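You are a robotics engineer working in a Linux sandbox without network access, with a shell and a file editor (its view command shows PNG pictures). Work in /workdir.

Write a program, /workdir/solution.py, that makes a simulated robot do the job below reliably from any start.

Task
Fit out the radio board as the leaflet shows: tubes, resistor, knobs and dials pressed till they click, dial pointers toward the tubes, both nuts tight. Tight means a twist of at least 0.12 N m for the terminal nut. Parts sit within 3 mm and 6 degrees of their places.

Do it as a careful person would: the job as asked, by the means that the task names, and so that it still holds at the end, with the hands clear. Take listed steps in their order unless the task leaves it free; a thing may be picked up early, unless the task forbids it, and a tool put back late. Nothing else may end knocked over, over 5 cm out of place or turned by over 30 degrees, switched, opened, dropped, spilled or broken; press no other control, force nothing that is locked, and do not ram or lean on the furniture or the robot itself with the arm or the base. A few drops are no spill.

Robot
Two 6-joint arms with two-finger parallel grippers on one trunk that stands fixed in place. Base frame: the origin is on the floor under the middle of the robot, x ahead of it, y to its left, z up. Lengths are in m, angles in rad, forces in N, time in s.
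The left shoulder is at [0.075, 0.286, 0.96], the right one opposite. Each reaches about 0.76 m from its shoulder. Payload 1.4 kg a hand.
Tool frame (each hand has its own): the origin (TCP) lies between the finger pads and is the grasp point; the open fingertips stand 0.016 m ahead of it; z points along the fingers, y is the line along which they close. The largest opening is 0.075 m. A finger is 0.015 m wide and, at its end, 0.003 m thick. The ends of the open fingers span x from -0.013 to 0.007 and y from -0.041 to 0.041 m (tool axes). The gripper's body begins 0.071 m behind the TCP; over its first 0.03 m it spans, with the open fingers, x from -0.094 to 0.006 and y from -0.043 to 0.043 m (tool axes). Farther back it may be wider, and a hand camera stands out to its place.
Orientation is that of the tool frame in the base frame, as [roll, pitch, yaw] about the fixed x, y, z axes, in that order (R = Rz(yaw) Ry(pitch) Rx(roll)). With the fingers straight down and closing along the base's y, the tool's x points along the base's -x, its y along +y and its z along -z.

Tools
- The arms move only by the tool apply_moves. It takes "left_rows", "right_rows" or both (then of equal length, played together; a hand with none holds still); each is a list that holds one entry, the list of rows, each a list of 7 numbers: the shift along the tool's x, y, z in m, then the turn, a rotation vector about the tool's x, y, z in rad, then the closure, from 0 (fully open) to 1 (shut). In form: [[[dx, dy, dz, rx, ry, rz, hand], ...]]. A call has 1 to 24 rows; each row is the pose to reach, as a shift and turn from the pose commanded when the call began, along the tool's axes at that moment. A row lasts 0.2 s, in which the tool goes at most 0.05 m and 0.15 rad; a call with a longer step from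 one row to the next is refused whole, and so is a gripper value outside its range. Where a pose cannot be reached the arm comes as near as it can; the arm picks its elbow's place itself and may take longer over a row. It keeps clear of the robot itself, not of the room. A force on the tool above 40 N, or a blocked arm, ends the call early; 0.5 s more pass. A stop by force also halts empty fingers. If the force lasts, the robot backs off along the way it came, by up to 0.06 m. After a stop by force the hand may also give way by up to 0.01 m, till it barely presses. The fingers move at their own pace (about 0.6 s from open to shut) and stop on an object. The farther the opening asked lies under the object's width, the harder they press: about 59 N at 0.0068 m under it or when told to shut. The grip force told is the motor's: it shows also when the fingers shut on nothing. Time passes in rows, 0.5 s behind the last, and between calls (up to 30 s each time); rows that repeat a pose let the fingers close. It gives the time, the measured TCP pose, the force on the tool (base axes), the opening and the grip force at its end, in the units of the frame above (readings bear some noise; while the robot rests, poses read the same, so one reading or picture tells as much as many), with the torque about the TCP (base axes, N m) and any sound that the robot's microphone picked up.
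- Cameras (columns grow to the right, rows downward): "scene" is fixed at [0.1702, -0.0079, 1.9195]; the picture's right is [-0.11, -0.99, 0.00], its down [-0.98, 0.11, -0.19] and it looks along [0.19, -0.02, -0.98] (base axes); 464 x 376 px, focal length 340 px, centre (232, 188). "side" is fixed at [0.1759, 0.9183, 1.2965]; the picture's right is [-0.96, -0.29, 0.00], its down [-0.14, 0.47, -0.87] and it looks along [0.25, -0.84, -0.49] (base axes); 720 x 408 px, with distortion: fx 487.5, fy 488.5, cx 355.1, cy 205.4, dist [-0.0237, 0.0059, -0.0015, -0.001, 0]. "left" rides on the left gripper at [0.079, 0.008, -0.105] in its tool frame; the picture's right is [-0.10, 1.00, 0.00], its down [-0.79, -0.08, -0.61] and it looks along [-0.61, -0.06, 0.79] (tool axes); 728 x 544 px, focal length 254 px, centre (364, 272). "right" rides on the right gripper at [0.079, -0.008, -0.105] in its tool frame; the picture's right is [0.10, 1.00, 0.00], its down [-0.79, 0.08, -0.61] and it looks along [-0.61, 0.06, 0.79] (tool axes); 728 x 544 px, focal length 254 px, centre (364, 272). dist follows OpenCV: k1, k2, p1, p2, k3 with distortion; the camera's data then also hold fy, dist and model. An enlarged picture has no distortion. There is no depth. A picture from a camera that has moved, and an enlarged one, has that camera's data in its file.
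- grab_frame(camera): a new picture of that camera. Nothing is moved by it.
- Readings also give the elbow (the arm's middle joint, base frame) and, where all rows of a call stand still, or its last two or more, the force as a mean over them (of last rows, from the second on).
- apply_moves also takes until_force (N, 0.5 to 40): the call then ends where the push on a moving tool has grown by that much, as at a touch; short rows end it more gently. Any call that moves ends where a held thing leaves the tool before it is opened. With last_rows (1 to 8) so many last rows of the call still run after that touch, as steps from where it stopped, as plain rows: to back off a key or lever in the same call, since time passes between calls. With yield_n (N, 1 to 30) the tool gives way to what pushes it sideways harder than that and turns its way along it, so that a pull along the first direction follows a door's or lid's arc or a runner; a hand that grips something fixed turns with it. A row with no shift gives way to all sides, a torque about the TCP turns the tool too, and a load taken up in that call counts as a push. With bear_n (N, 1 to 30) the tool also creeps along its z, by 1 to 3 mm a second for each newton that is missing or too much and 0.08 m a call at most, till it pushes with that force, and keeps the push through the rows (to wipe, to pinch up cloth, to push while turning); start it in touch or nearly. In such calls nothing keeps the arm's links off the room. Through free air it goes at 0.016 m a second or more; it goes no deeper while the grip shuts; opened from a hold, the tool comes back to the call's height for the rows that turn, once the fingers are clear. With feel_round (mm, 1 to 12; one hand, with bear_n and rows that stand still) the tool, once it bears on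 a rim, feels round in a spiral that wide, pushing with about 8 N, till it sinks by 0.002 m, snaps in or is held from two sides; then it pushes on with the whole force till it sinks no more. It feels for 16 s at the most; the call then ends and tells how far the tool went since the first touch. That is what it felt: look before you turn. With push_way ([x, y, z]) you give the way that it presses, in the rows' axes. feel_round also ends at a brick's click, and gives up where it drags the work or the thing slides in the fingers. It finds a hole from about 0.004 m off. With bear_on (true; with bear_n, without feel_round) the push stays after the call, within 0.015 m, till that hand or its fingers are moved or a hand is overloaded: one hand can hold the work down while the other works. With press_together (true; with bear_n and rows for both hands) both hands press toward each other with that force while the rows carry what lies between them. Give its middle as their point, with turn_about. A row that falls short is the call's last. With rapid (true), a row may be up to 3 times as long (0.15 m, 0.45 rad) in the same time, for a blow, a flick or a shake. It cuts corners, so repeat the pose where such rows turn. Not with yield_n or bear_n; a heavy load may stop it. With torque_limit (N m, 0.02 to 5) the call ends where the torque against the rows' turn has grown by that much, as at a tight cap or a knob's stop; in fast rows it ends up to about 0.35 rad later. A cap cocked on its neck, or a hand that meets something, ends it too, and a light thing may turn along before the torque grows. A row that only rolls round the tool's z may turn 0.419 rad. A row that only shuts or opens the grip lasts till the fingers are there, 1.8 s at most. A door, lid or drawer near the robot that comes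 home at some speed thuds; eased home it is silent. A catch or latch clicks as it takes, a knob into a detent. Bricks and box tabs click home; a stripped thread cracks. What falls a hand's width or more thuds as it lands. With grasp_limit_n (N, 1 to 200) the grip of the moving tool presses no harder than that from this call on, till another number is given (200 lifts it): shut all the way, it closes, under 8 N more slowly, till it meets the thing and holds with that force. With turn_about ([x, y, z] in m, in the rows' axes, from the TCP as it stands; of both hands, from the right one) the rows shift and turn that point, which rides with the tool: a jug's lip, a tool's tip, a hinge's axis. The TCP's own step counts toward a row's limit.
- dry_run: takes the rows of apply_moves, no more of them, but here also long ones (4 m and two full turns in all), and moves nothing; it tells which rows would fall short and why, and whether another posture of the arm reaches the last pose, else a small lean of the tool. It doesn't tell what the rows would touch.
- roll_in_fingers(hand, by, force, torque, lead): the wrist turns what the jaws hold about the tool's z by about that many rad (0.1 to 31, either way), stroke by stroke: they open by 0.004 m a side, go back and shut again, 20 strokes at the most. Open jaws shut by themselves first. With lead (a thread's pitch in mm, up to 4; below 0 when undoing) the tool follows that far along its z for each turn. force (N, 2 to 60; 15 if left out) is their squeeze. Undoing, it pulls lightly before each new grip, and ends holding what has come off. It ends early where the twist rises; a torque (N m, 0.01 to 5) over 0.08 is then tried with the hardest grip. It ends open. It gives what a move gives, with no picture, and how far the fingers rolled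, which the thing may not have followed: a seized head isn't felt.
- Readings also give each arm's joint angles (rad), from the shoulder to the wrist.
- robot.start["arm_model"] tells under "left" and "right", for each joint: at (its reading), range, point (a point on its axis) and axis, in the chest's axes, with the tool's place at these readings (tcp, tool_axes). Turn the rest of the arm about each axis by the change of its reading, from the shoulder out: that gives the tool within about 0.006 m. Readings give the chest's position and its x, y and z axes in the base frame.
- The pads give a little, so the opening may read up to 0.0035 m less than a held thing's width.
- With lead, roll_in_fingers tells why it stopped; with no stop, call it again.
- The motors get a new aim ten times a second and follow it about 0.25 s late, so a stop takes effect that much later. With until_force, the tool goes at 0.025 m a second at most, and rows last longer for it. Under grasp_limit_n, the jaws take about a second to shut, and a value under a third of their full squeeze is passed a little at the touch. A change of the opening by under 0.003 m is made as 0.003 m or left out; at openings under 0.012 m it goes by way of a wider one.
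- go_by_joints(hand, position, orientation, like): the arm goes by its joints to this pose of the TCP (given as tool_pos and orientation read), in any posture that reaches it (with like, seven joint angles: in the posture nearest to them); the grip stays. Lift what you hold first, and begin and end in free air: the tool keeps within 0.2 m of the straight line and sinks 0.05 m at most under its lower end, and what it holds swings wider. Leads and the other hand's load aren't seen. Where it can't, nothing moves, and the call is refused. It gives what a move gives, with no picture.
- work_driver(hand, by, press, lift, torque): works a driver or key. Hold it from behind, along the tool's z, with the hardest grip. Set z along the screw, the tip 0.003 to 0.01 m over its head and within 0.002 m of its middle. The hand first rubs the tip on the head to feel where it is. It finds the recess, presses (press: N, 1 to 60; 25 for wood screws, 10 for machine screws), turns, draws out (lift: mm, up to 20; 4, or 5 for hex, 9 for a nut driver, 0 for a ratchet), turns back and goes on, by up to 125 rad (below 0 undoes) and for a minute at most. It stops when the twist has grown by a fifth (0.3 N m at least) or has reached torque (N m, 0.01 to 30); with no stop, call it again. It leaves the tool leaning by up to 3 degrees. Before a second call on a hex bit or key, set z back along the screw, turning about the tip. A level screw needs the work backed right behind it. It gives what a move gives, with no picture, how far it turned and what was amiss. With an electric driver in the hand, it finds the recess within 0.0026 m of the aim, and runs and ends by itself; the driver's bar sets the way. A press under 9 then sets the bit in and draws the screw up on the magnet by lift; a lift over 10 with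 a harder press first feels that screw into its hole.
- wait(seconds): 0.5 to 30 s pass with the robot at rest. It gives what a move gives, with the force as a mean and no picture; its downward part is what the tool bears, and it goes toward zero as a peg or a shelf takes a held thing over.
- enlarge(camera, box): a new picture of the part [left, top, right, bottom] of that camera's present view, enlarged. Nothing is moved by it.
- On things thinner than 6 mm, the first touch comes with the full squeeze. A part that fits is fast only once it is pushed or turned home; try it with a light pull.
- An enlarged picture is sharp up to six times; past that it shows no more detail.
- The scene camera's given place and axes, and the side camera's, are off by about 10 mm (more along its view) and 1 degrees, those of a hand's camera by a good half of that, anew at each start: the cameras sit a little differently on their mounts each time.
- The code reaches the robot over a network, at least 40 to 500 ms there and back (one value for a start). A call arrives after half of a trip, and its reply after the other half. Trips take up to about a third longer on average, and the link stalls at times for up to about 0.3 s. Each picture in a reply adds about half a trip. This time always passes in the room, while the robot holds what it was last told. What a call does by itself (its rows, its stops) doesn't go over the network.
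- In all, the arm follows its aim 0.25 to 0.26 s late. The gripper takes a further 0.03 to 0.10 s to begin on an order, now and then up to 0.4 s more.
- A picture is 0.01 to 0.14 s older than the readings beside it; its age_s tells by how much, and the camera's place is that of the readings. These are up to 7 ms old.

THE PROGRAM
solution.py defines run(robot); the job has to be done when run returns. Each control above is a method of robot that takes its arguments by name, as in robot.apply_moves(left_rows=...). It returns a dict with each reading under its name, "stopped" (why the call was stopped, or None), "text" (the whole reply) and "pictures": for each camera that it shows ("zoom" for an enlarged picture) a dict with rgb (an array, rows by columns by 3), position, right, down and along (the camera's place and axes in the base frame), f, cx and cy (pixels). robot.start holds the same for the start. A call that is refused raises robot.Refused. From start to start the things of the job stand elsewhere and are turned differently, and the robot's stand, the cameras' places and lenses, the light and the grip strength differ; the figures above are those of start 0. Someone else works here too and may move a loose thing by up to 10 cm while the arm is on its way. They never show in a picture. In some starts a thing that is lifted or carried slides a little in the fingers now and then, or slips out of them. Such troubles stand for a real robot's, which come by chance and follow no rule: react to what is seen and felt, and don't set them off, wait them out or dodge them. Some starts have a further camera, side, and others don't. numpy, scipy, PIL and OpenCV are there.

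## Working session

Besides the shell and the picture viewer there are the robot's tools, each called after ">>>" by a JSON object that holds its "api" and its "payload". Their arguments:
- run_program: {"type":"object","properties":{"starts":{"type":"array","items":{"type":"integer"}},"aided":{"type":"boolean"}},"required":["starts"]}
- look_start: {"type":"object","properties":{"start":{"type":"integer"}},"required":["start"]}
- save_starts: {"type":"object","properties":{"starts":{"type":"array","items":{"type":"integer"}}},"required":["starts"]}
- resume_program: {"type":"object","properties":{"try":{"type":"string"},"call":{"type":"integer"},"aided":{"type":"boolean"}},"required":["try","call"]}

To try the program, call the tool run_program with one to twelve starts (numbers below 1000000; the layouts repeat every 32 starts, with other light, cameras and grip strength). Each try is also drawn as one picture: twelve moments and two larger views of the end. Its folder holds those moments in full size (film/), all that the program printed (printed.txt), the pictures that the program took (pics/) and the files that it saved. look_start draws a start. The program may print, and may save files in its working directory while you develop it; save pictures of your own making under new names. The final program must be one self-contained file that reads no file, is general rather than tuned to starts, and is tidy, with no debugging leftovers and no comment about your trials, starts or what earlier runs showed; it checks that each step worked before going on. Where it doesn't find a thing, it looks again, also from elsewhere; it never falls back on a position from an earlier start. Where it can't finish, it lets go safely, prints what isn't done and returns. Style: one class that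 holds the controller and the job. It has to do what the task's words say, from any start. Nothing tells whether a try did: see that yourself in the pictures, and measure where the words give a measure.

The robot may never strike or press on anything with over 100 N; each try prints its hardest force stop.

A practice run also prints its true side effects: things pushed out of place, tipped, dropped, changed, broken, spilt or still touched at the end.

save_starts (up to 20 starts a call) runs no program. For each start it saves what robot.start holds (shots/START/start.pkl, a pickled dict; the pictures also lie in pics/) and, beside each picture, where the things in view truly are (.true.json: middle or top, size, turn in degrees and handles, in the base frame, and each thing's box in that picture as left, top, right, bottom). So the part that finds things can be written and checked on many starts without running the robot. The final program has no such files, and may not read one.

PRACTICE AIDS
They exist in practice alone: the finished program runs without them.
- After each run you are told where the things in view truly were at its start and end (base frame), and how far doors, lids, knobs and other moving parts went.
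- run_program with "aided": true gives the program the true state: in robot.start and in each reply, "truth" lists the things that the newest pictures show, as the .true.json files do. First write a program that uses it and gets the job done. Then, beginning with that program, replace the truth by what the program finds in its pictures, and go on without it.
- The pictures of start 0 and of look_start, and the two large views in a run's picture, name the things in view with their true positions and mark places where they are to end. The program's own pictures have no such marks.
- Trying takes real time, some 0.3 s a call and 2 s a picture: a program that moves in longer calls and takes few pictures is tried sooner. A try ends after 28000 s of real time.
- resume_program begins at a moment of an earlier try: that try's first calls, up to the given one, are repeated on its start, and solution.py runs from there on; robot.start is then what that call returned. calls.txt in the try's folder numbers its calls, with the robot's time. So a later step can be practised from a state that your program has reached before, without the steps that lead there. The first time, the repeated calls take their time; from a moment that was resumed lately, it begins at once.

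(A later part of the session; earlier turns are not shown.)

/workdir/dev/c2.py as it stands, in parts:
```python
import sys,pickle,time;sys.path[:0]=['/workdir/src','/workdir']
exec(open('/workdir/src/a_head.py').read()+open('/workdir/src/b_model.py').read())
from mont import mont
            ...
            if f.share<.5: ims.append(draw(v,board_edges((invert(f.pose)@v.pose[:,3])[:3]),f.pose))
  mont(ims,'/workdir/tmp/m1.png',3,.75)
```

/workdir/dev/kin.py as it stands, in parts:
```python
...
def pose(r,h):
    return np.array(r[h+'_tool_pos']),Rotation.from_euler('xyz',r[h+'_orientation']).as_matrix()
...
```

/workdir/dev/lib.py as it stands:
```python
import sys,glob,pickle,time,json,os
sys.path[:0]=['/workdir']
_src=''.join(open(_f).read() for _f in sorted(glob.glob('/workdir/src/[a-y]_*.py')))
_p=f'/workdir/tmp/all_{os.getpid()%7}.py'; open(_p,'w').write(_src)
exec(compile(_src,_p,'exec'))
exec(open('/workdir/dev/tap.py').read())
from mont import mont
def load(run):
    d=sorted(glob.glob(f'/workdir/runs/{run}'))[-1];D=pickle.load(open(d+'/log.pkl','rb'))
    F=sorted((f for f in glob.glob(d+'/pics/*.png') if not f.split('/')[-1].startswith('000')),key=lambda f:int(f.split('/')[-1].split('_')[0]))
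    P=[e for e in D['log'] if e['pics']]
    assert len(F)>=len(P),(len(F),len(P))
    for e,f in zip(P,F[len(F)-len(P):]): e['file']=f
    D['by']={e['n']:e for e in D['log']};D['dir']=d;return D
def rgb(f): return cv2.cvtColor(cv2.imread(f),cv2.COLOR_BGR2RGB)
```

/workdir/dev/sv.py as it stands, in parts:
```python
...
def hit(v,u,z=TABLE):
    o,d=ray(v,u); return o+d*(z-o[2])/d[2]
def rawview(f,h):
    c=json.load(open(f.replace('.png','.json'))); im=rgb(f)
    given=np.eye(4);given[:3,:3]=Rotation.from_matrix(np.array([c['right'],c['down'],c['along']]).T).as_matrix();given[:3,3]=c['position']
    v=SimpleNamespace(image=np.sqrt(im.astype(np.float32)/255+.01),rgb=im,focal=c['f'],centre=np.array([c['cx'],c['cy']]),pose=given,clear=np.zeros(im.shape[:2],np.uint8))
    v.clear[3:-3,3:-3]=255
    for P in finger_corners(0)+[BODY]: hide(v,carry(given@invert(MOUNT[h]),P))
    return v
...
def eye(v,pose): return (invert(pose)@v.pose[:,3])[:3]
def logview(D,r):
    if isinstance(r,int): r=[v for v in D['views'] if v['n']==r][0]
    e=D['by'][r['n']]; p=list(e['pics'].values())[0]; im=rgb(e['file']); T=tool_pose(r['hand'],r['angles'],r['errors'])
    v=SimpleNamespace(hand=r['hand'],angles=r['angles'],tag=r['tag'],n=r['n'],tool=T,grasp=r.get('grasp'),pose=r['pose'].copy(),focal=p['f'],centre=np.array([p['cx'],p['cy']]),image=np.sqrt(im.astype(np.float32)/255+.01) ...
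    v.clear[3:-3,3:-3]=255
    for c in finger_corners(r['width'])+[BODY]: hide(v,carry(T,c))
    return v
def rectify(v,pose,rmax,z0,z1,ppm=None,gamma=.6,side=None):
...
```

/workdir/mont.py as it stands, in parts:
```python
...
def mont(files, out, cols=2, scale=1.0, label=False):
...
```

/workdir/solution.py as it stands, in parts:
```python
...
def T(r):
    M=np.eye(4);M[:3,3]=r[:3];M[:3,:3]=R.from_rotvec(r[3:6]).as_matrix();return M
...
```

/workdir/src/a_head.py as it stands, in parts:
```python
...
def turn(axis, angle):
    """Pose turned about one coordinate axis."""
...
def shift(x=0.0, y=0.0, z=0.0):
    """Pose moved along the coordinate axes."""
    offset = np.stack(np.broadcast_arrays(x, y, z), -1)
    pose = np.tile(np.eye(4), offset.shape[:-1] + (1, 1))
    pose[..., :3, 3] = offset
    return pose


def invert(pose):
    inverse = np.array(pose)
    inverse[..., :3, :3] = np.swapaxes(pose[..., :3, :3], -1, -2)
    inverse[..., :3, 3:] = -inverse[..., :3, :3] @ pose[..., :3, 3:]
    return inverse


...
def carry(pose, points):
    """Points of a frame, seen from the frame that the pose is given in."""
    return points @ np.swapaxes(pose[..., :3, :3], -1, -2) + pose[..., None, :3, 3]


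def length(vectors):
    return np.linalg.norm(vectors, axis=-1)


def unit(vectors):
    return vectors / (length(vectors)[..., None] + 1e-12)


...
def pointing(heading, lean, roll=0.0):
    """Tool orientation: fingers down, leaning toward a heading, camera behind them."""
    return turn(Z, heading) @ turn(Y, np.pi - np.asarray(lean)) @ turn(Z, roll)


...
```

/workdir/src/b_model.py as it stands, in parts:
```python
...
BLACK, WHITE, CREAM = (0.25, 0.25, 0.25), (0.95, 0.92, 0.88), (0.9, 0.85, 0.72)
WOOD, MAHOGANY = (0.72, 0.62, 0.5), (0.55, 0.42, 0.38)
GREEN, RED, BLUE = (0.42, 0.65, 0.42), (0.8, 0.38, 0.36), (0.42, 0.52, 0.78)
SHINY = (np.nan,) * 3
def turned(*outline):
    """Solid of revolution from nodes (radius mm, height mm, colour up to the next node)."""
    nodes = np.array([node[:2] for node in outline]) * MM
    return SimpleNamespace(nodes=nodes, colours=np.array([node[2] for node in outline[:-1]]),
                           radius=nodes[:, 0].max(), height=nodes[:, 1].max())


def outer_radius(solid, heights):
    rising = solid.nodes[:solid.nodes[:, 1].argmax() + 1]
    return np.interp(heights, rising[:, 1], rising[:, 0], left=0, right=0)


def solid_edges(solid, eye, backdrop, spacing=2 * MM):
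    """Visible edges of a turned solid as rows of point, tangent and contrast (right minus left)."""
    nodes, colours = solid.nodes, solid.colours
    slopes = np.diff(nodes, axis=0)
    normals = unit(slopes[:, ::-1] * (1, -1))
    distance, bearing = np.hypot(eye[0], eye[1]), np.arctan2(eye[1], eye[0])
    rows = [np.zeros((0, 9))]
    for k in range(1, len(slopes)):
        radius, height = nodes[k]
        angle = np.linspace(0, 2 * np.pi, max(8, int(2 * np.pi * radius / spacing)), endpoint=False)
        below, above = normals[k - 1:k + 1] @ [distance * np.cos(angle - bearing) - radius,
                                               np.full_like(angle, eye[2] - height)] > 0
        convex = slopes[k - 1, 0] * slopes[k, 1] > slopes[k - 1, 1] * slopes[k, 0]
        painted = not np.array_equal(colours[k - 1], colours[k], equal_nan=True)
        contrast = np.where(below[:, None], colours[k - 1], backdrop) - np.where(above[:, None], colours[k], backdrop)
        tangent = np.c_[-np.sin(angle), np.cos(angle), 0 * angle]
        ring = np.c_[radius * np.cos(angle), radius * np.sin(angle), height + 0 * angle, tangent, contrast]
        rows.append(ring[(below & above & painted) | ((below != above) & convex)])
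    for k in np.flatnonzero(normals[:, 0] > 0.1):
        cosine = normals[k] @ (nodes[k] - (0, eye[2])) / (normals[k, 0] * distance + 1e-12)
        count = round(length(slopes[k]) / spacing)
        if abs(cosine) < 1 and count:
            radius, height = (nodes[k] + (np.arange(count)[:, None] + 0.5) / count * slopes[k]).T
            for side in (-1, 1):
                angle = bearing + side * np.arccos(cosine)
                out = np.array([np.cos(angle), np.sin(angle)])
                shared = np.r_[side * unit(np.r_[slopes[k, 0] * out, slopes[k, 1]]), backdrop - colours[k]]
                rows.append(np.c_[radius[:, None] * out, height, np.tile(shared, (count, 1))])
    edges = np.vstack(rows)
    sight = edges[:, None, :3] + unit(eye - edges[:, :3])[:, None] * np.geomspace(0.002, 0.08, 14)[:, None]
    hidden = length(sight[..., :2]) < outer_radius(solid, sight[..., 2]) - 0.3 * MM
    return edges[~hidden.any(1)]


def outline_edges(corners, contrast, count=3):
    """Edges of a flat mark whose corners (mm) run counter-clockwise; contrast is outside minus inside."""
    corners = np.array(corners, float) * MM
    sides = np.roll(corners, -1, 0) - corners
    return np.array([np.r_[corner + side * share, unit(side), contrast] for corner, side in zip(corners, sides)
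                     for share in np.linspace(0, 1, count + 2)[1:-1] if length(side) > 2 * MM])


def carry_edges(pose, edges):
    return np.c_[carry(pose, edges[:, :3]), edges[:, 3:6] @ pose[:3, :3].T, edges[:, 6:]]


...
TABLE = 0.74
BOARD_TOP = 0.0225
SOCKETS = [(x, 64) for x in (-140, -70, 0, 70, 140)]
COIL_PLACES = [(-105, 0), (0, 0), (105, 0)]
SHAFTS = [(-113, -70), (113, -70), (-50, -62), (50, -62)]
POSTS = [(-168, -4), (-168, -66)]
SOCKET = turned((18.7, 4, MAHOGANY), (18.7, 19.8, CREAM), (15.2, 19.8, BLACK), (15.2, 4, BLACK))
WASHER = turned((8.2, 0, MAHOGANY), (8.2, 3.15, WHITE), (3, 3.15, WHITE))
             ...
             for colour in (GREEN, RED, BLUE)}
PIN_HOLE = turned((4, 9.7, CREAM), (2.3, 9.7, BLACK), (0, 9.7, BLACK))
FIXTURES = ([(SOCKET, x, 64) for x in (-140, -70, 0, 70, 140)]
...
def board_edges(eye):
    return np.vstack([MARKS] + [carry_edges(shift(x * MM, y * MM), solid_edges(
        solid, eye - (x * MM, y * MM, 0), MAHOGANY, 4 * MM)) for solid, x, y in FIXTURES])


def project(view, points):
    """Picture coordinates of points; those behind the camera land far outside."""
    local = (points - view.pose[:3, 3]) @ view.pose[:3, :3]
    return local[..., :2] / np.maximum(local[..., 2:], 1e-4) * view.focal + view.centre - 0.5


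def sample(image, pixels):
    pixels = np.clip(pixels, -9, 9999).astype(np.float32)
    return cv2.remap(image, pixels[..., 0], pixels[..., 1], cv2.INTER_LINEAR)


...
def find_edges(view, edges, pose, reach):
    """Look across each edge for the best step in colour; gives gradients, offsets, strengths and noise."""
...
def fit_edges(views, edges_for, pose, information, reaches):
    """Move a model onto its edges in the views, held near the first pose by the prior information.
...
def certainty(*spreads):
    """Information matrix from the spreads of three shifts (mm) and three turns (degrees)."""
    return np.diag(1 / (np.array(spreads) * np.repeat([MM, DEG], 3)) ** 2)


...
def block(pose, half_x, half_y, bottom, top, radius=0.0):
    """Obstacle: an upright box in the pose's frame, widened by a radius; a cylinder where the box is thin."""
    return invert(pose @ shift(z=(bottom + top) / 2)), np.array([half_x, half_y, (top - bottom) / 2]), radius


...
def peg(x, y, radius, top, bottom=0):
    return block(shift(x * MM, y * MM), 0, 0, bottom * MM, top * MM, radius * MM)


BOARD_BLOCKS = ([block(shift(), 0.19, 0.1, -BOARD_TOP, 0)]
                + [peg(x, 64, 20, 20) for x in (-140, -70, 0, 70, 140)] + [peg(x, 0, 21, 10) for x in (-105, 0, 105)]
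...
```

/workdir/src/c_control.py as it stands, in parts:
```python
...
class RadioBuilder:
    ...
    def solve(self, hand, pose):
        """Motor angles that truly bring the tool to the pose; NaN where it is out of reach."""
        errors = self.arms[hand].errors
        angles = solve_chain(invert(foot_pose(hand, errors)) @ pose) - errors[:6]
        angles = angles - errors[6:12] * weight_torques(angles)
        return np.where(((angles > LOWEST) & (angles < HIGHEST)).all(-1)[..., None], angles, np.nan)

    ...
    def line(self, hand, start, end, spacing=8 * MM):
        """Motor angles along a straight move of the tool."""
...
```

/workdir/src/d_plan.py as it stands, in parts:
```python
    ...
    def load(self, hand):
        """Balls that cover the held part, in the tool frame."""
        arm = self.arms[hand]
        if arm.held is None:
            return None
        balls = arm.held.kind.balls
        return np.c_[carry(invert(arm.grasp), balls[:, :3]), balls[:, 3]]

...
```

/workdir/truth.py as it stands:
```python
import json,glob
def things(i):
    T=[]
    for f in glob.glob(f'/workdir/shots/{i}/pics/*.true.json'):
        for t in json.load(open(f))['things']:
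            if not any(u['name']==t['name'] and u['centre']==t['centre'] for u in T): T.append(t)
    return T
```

```bash
cd /workdir; python - <<'E'
exec(open('/workdir/dev/sv.py').read())
ims=[]
def top(v,T,r,ppm):
    x,y=np.meshgrid(np.arange(-r,r,1/ppm),np.arange(r,-r,-1/ppm)); P=np.stack([x,y,0*x],-1)*MM
    im=((sample(v.rgb,project(v,P@T[:3,:3].T+T[:3,3]))/255.)**.6*255).astype(np.uint8); g=im.copy()
    for a in range(-100,100,5):
        i=int((a+r)*ppm); j=int((r-a)*ppm); cv2.line(g,(i,0),(i,999),(0,255,255)); cv2.line(g,(0,j),(999,j),(0,255,255)); cv2.putText(im,str(a),(i+1,10),0,.35,(255,255,255)); cv2.putText(im,str(a),(1,j-1),0,.35,(255,255,255))
    return (im*.8+g*.2).astype(np.uint8)
v=rawview('runs/005_start0/pics/028_zoom.png','right'); p=hit(v,(1337-1018)/.7*np.array([1,0])+np.array([0,(590-380)/.7]),TABLE+.024); print(p)
ims.append(top(v,shift(*p)@turn(Z,125*DEG),26,10))
D=load('015_start0'); B=shift(*D['board'][-1][:2],TABLE+BOARD_TOP)@turn(Z,D['board'][-1][2])
f=fit_edges([logview(D,77)],board_edges,B,certainty(3,3,3,.5,.5,.5),(3,2,1.5,1,.7,.5)); print(f.share)
ims.append(top(logview(D,76),f.pose@shift(.16,-.036,.0132),26,10))
v=rawview('runs/005_start0/pics/029_zoom.png','right'); p=hit(v,(296/.7,(1033-760)/.7),TABLE+.056); print(p)
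ims.append(rectify(v,shift(*p)@shift(z=-.056),25,-15,70,6))
v=rawview('runs/016_start0/pics/091_right.png','right'); ims.append(cv2.resize(v.rgb[50:180,290:420],None,fx=4,fy=4,interpolation=cv2.INTER_CUBIC))
mont(ims,'tmp/m1.png',4)
E
```

```text
[ 0.6  -0.12  0.76]
0.7764454375307355
[ 0.61 -0.23  0.8 ]
```

View /workdir/tmp/m1.png

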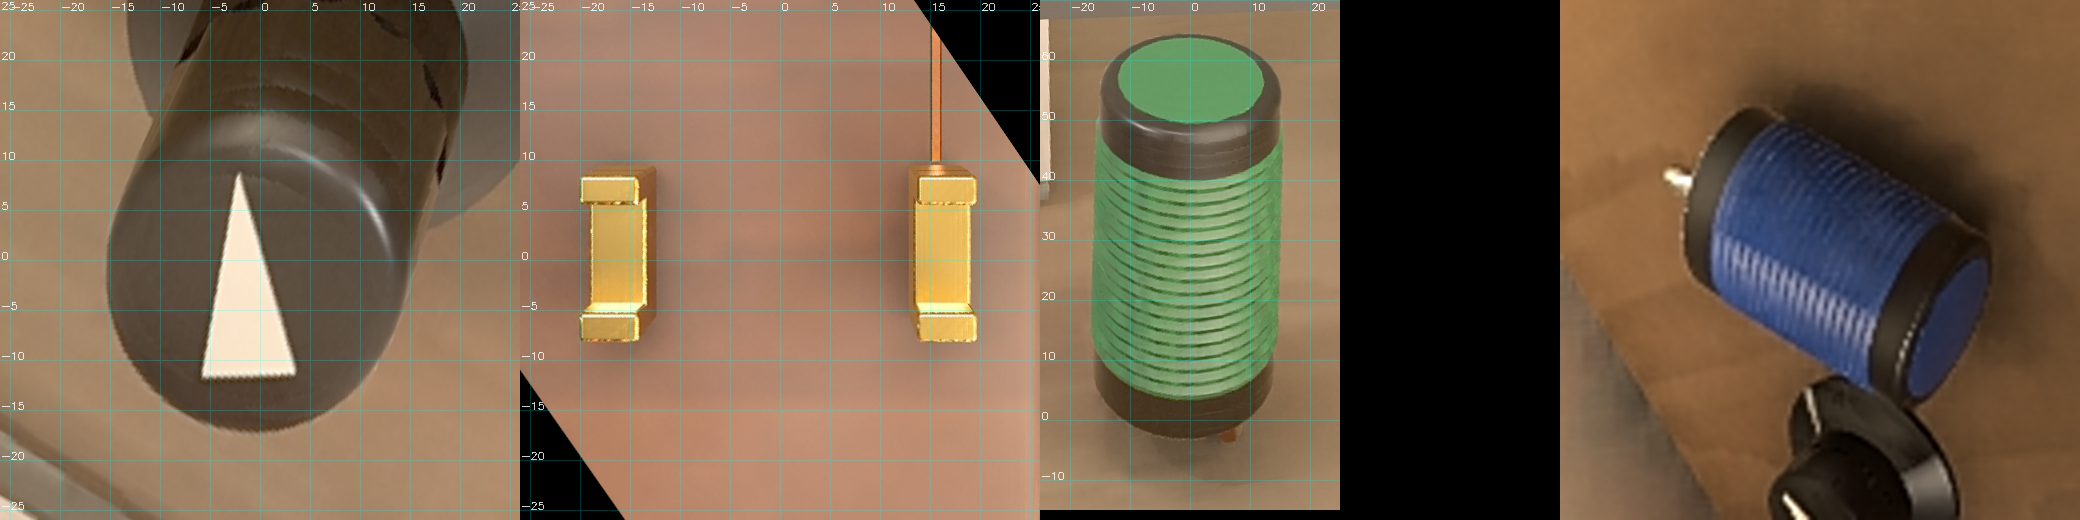

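```bash
cd /workdir; python - <<'E'
s=open('src/b_model.py').read()
s=s.replace("BOARD_TOP = 0.0225","BOARD_TOP = 0.0243")
s=s.replace('''GREEN, RED, BLUE =''','''BRASS, AMBER, COPPER, YELLOW = (0.72, 0.58, 0.3), (0.82, 0.56, 0.25), (0.75, 0.45, 0.28), (0.95, 0.8, 0.3)
GREEN, RED, BLUE =''')
old=s[s.index("SOCKET = turned("):s.index("PRINT = ")]
new='''CLIPS = (159.7, -35.8)
SOCKET = turned((22.8, 0, BLACK), (22.8, 3.3, BLACK), (21.6, 4.5, BLACK), (18.7, 4.5, SHINY), (18.7, 19.7, CREAM),
                (15.3, 19.7, BLACK), (15.3, 4, BLACK))
SHAFT = turned((8.4, 0, SHINY), (8.4, 2.2, WHITE), (7.6, 3, WHITE), (3, 3, BRASS), (3, 12.9, BRASS), (1.6, 14.4, BRASS),
               (0, 14.4, BRASS))
POST = turned((9, 0, BLACK), (9, 6.5, BLACK), (8, 7.5, BLACK), (2.8, 7.5, BRASS), (2.8, 17, BRASS), (1.9, 18.6, BRASS),
              (0, 18.6, BRASS))
COIL_BASE = {colour: turned((21.4, 0, CREAM), (21.4, 7.8, CREAM), (19.5, 9.7, CREAM), (18.14, 9.7, colour),
                            (13.6, 9.7, CREAM), (0, 9.7, CREAM)) for colour in (GREEN, RED, BLUE)}
PIN_HOLE = turned((4, 9.7, CREAM), (2.3, 9.7, BLACK), (0, 9.7, BLACK))
FIXTURES = ([(SOCKET, x, y) for x, y in SOCKETS] + [(SHAFT, x, y) for x, y in SHAFTS] + [(POST, x, y) for x, y in POSTS]
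            + [(COIL_BASE[colour], x, y) for colour, (x, y) in zip((GREEN, RED, BLUE), COIL_PLACES)]
            + [(PIN_HOLE, x + pin, y) for x, y in COIL_PLACES for pin in (-8, 8)])
'''
s=s.replace(old,new)
s=s.replace("def outline_edges(","def outline_edges(").replace('''        contrast = np.where(below[:, None], colours[k - 1], backdrop) - np.where(above[:, None], colours[k], backdrop)
''','''        contrast = np.where(below[:, None], colours[k - 1], backdrop) - np.where(above[:, None], colours[k], backdrop)
''')
old=s[s.index("def solid_edges("):s.index("    for k in range(1, len(slopes)):")]
s=s.replace('''    nodes = np.array([node[:2] for node in outline]) * MM
    return SimpleNamespace(nodes=nodes, colours=np.array([node[2] for node in outline[:-1]]),''','''    outline = outline if outline[0][0] == 0 else ((0, *outline[0][1:]), *outline)
    nodes = np.array([node[:2] for node in outline]) * MM
    return SimpleNamespace(nodes=nodes, colours=np.array([node[2] for node in outline[:-1]]),''')
s=s.replace("PIN_HOLE = turned((4, 9.7, CREAM),","PIN_HOLE = turned((0, 9.7, CREAM), (4, 9.7, CREAM),") if False else s
i=s.index("BOARD_BLOCKS =")
s=s[:i]+'''CLIP_BLOCKS = [block(shift((CLIPS[0] + x) * MM, (CLIPS[1] + y) * MM), 2.9 * MM, half * MM, 0, top * MM)
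               for x in (-17, 17) for y, half, top in ((-6.8, 1.4, 13.2), (6.8, 1.4, 13.2), (0, 8, 7.5))]
BOARD_BLOCKS = ([block(shift(), 0.19, 0.1, -BOARD_TOP, 0)] + CLIP_BLOCKS
                + [peg(x, y, 20, 20) for x, y in SOCKETS] + [peg(x, y, 21.5, 10) for x, y in COIL_PLACES]
                + [peg(x, y, 3, 14.5) for x, y in SHAFTS] + [peg(x, y, 3, 18.6) for x, y in POSTS]
                + [peg(x, y, 9, 7.5) for x, y in POSTS])


# The parts. Their frames lie in the middle of their feet, z along their axes.
def kind(name, solid, bands, grip, extras=(), marks=np.zeros((0, 9)), period=0.0):
    """A kind of part, covered by bands and held by its grip band; each is radius, bottom and top in mm.

    Extras are further solids with their x in mm. The period is the turn after which it looks the same.
    """
    balls = [(0, 0, height, radius) for radius, bottom, top in bands for height in
             np.linspace(bottom + min(radius, top - bottom) / 2, top - min(radius, top - bottom) / 2, 3)]
    return SimpleNamespace(name=name, solid=solid, extras=extras, marks=marks, period=period, grip=np.array(grip) * MM,
                           blocks=[peg(0, 0, radius, top, bottom) for radius, bottom, top in bands],
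                           balls=np.array(balls) * MM, height=bands[-1][2] * MM, radius=max(bands)[0] * MM)


def tube(name, colour, inset):
    bulb = ((14, 26), (17.3, 48), (19, 62), (18, 74), (12, 85), (6, 89.5), (inset, 90))
    return kind(name, turned((14.3, 0, BLACK), (14.5, 26, BLACK), *[(r - inset, z - inset * (z > 80), colour)
                                                                    for r, z in bulb]),
                [(14.5, 0, 30), (19, 30, 90)], (19, 57, 71))


def coil(name, colour):
    return kind(name, turned((14.5, 7, BLACK), (14.5, 13, colour), (15, 13.5, colour), (15, 48.5, colour),
                             (14.5, 49, BLACK), (14.5, 54, BLACK), (13, 56, BLACK), (12, 56, colour), (0, 56, colour)),
                [(10, 0, 7), (15, 7, 56)], (15, 20, 54), [(PIN, -8), (PIN, 8)], period=np.pi)


PIN = turned((1.8, 0, SHINY), (1.8, 7, SHINY))
DIAL_MARKS = np.vstack([
    outline_edges([(0, 11, 24), (-4.7, -9.3, 24), (4.7, -9.3, 24)], np.subtract(BLACK, WHITE), 6),
    outline_edges([(0.6, 16, 6.8), (0.6, 23, 3.4), (-0.6, 23, 3.4), (-0.6, 16, 6.8)], np.subtract(BLACK, WHITE))])
KINDS = {k.name: k for k in (
    tube("silvered tube", SHINY, 1.8), tube("amber tube", AMBER, 0),
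    coil("green coil", GREEN), coil("red coil", RED), coil("blue coil", BLUE),
    kind("can", turned((24.5, 0, COPPER), (24.5, 63.5, COPPER), (23.8, 65.3, COPPER), (22, 66, COPPER), (0, 66, COPPER)),
         [(24.5, 0, 66)], (24.5, 15, 63)),
    kind("resistor", turned((5, 0, SHINY), (5, 7.2, YELLOW), (5, 36.8, SHINY), (5, 44, SHINY), (0, 44, SHINY)),
         [(5, 0, 44)], (5, 10, 34)),
    kind("nut", turned((7.7, 0, BRASS), (7.7, 4, BRASS), (11.4, 4, BRASS), (11.4, 12.2, BRASS), (10.6, 13, BRASS),
                       (3.3, 13, BLACK), (3.3, 0, BLACK)), [(11.5, 0, 13)], (11.4, 4, 13)),
    kind("knob", turned((12.2, 0, CREAM), (12.2, 17, CREAM), (11.5, 18.8, CREAM), (9.7, 19.5, CREAM), (0, 19.5, CREAM)),
         [(12.3, 0, 19.5)], (12.2, 2, 17.5)),
    kind("dial", turned((24, 0, BLACK), (24, 2.5, BLACK), (14.7, 7, BLACK), (14.7, 21.5, BLACK), (14, 23.3, BLACK),
                        (12.2, 24, BLACK), (0, 24, BLACK)), [(24, 0, 4), (19, 0, 6), (14.7, 6, 24)], (14.7, 8, 22),
         marks=DIAL_MARKS, period=2 * np.pi))}


def part_edges(kind_of_part, eye, backdrop, spacing=1.5 * MM):
    rows = [solid_edges(kind_of_part.solid, eye, backdrop, spacing)]
    for solid, x in kind_of_part.extras:
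        rows.append(carry_edges(shift(x * MM), solid_edges(solid, eye - (x * MM, 0, 0), backdrop, spacing / 2)))
    rest = np.vstack(rows[1:] + [kind_of_part.marks])
    return np.vstack([rows[0], rest[~is_hidden(kind_of_part.solid, rest[:, :3], eye)]])


# The flat face of a finger: rows (a, b, c) of a x + b z < c.
PAD = np.array([(1, 0, 5 * MM), (0, 1, 15 * MM), (0, -1, 8 * MM), (-1, 0, 12 * MM), (-0.65, 0.76, 15.5 * MM)])


def draw_grasps(kind_of_part, random, count):
    """Tool poses in a part's frame that close across its axis, and how much of its grip band lies on the pads."""
    _, bottom, top = kind_of_part.grip
    draw = random.uniform
    grasps = (shift(z=draw(bottom, top, count)) @ pointing(draw(-np.pi, np.pi, count), draw(-2.7, 2.7, count))
              @ shift(-draw(-6, 4, count) * MM, 0, -draw(-4, 14, count) * MM))
    band = carry(invert(grasps), np.linspace((0, 0, bottom), (0, 0, top), 40))
    return grasps, (band[..., ::2] @ PAD[:, :2].T < PAD[:, 2]).all(-1).mean(-1) * (top - bottom)
'''
s=s.replace('''    edges = np.vstack(rows)
    sight = edges[:, None, :3] + unit(eye - edges[:, :3])[:, None] * np.geomspace(0.002, 0.08, 14)[:, None]
    hidden = length(sight[..., :2]) < outer_radius(solid, sight[..., 2]) - 0.3 * MM
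    return edges[~hidden.any(1)]
''','''    edges = np.vstack(rows)
    return edges[~is_hidden(solid, edges[:, :3], eye)]
''')
s=s.replace('''def solid_edges(''','''def is_hidden(solid, points, eye):
    sight = points[:, None] + unit(eye - points)[:, None] * np.geomspace(0.002, 0.08, 14)[:, None]
    return (length(sight[..., :2]) < outer_radius(solid, sight[..., 2]) - 0.3 * MM).any(1)


def solid_edges(''')
s=s.replace('''    outline = outline if outline[0][0] == 0 else ((0, *outline[0][1:]), *outline)
''','''    outline = outline if outline[0][1] == outline[1][1] else ((0, *outline[0][1:]), *outline)
''')
open('src/b_model.py','w').write(s)
E
cat > dev/refine.py <<'E'
exec(open('/workdir/dev/sv.py').read())
def found_points(v,E,pose,reach):
    """per-edge result, aligned with E"""
    mid=project(v,carry(pose,E[:,:3])); ok=sample(v.clear,mid[None])[0]==255
    F=find_edges(v,E,pose,reach*MM); return E[ok],F
def node_offsets(solid,items,reach=.8,backdrop=SHINY):
    """least squares node corrections from (view,pose) items"""
    N=solid.nodes; A=[];b=[];w=[]
    for v,pose in items:
        E,F=found_points(v,solid_edges(solid,eye(v,pose),np.array(backdrop),.7*MM),pose,reach)
        for e,f in zip(E,F):
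            rz=np.array([np.hypot(*e[:2]),e[2]]); d=N[1:]-N[:-1]; t=np.clip(((rz-N[:-1])*d).sum(1)/(d*d).sum(1),0,1); k=length(N[:-1]+t[:,None]*d-rz).argmin()
            g=np.array([f[:2]@unit(e[:2]),f[2]]); row=np.zeros(N.shape); row[k]=g*(1-t[k]); row[k+1]=g*t[k]
            A.append(row.ravel()); b.append(f[6]); w.append(f[7])
    A,b,w=map(np.array,(A,b,w)); x=np.zeros(A.shape[1])
    for _ in range(6):
        W=w/(1+((b-A@x)/(.2*MM))**2)**2; H=A.T@(A*W[:,None]); x=np.linalg.solve(H+np.eye(len(x))*1.,A.T@(W*b))
    return np.c_[N/MM,x.reshape(-1,2)/MM,np.diag(H).reshape(-1,2)]
E
python - <<'E'
exec(open('/workdir/dev/refine.py').read())
D=load('015_start0'); B=shift(*D['board'][-1][:2],TABLE+BOARD_TOP)@turn(Z,D['board'][-1][2])
I={};ims=[]
for n in (44,47,50,53,73,76,79,82):
    w=logview(D,n+1); v=logview(D,n)
    f=fit_edges([w,v],board_edges,B,certainty(3,3,3,.5,.5,.5),(3,2,1.5,1,.7,.5)); print(n,S(invert(B)@f.pose),round(f.share,2),round(f.count))
    for s,x,y in FIXTURES:
        P=f.pose@shift(x*MM,y*MM)
        for u in (v,w):
            if length(eye(u,P))<.2: I.setdefault(id(s),(s,[]))[1].append((u,P))
    if n in (47,53,82): ims.append(draw(w,board_edges(eye(w,f.pose)),f.pose))
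for s,it in I.values(): print(len(it)); print(node_offsets(s,it))
mont(ims,'tmp/m1.png',3,.9)
E
```

```text
44 [ 1.47 -2.51 -0.97 -0.24  0.02 -0.16] 0.32 304
47 [ 1.96 -2.27 -0.58 -0.07 -0.02 -0.15] 0.39 601
50 [ 0.94 -0.66 -1.38  0.28 -0.09  0.01] 0.46 371
53 [ 0.16  0.09 -2.14  0.06 -0.2  -0.  ] 0.61 317
73 [ 1.84  0.28 -1.72  0.31 -0.29 -0.09] 0.48 614
76 [ 0.19 -0.96 -1.82  0.19 -0.28  0.06] 0.61 336
79 [-0.84 -1.3  -1.53  0.13 -0.14  0.07] 0.52 513
82 [-0.95 -1.41 -1.44  0.05 -0.12  0.2 ] 0.57 660
32
[[  0.     0.    -0.     0.     0.     0.  ]
 [ 22.8    0.    -0.2    0.06 202.1  301.61]
 [ 22.8    3.3    0.25   0.04  57.27   7.65]
 [ 21.6    4.5   -0.01  -0.06   1.47   6.13]
 [ 18.7    4.5   -0.2   -0.19  93.8   79.08]
 [ 18.7   19.7   -0.01  -0.02 255.49 457.16]
 [ 15.3   19.7    0.03  -0.06 100.48 459.38]
 [ 15.3    4.     0.     0.     0.     0.  ]]
26
[[  0.     0.     0.    -0.     0.     0.  ]
 [  8.4    0.    -0.18  -0.13 144.12 220.22]
 [  8.4    2.2   -0.11   0.5  207.77 136.15]
 [  7.6    3.     0.25   0.4   16.67  54.38]
 [  3.     3.    -0.1    0.12  78.22   8.14]
 [  3.    12.9   -0.05  -0.01 117.16   9.83]
 [  1.6   14.4    0.2   -0.03  10.83  26.43]
 [  0.    14.4    0.     0.     0.     0.  ]]
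14
[[ 0.    0.   -0.    0.    0.    0.  ]
 [ 9.    0.   -0.26 -0.1  27.46 58.58]
 [ 9.    6.5  -0.08 -0.   11.53  1.47]
 [ 8.    7.5  -0.06 -0.09  4.45 20.48]
 [ 2.8   7.5   0.06  0.19 15.82 17.94]
 [ 2.8  17.    0.11 -0.06 12.59  0.6 ]
 [ 1.9  18.6  -0.04 -0.21  3.08  7.01]
 [ 0.   18.6   0.    0.    0.    0.  ]]
8
[[  0.     0.    -0.    -0.     0.     0.  ]
 [ 21.4    0.    -0.59  -0.2   17.46  69.73]
 [ 21.4    7.8   -0.28  -0.12   3.42   1.13]
 [ 19.5    9.7   -0.17   0.02  10.21  49.73]
 [ 18.14   9.7    0.01  -0.04  24.09  49.02]
 [ 13.6    9.7   -0.07  -0.07  38.22 180.48]
 [  0.     9.7   -0.    -0.     0.     0.  ]]
38
[[  4.     9.7    0.     0.     0.     0.  ]
 [  2.3    9.7    0.22  -0.03  92.11 181.11]
 [  0.     9.7   -0.     0.     0.     0.  ]]
2
[[ 0.    0.   -0.    0.    0.    0.  ]
 [21.4   0.   -0.64  0.02 25.58  6.86]
 [21.4   7.8  -0.25  0.06 10.23  8.4 ]
 [19.5   9.7   0.   -0.    9.37  9.88]
 [18.14  9.7  -0.01 -0.12 59.77 27.24]
 [13.6   9.7   0.05  0.06 58.09 25.03]
 [ 0.    9.7  -0.   -0.    0.    0.  ]]
8
[[  0.     0.    -0.     0.     0.     0.  ]
 [ 21.4    0.    -0.91  -0.3  111.89 151.88]
 [ 21.4    7.8   -0.76  -0.32  61.45  16.21]
 [ 19.5    9.7   -0.43   0.1   35.34 206.06]
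 [ 18.14   9.7    0.13  -0.05 267.05 326.42]
 [ 13.6    9.7   -0.19   0.02 211.36 351.63]
 [  0.     9.7   -0.     0.     0.     0.  ]]
```

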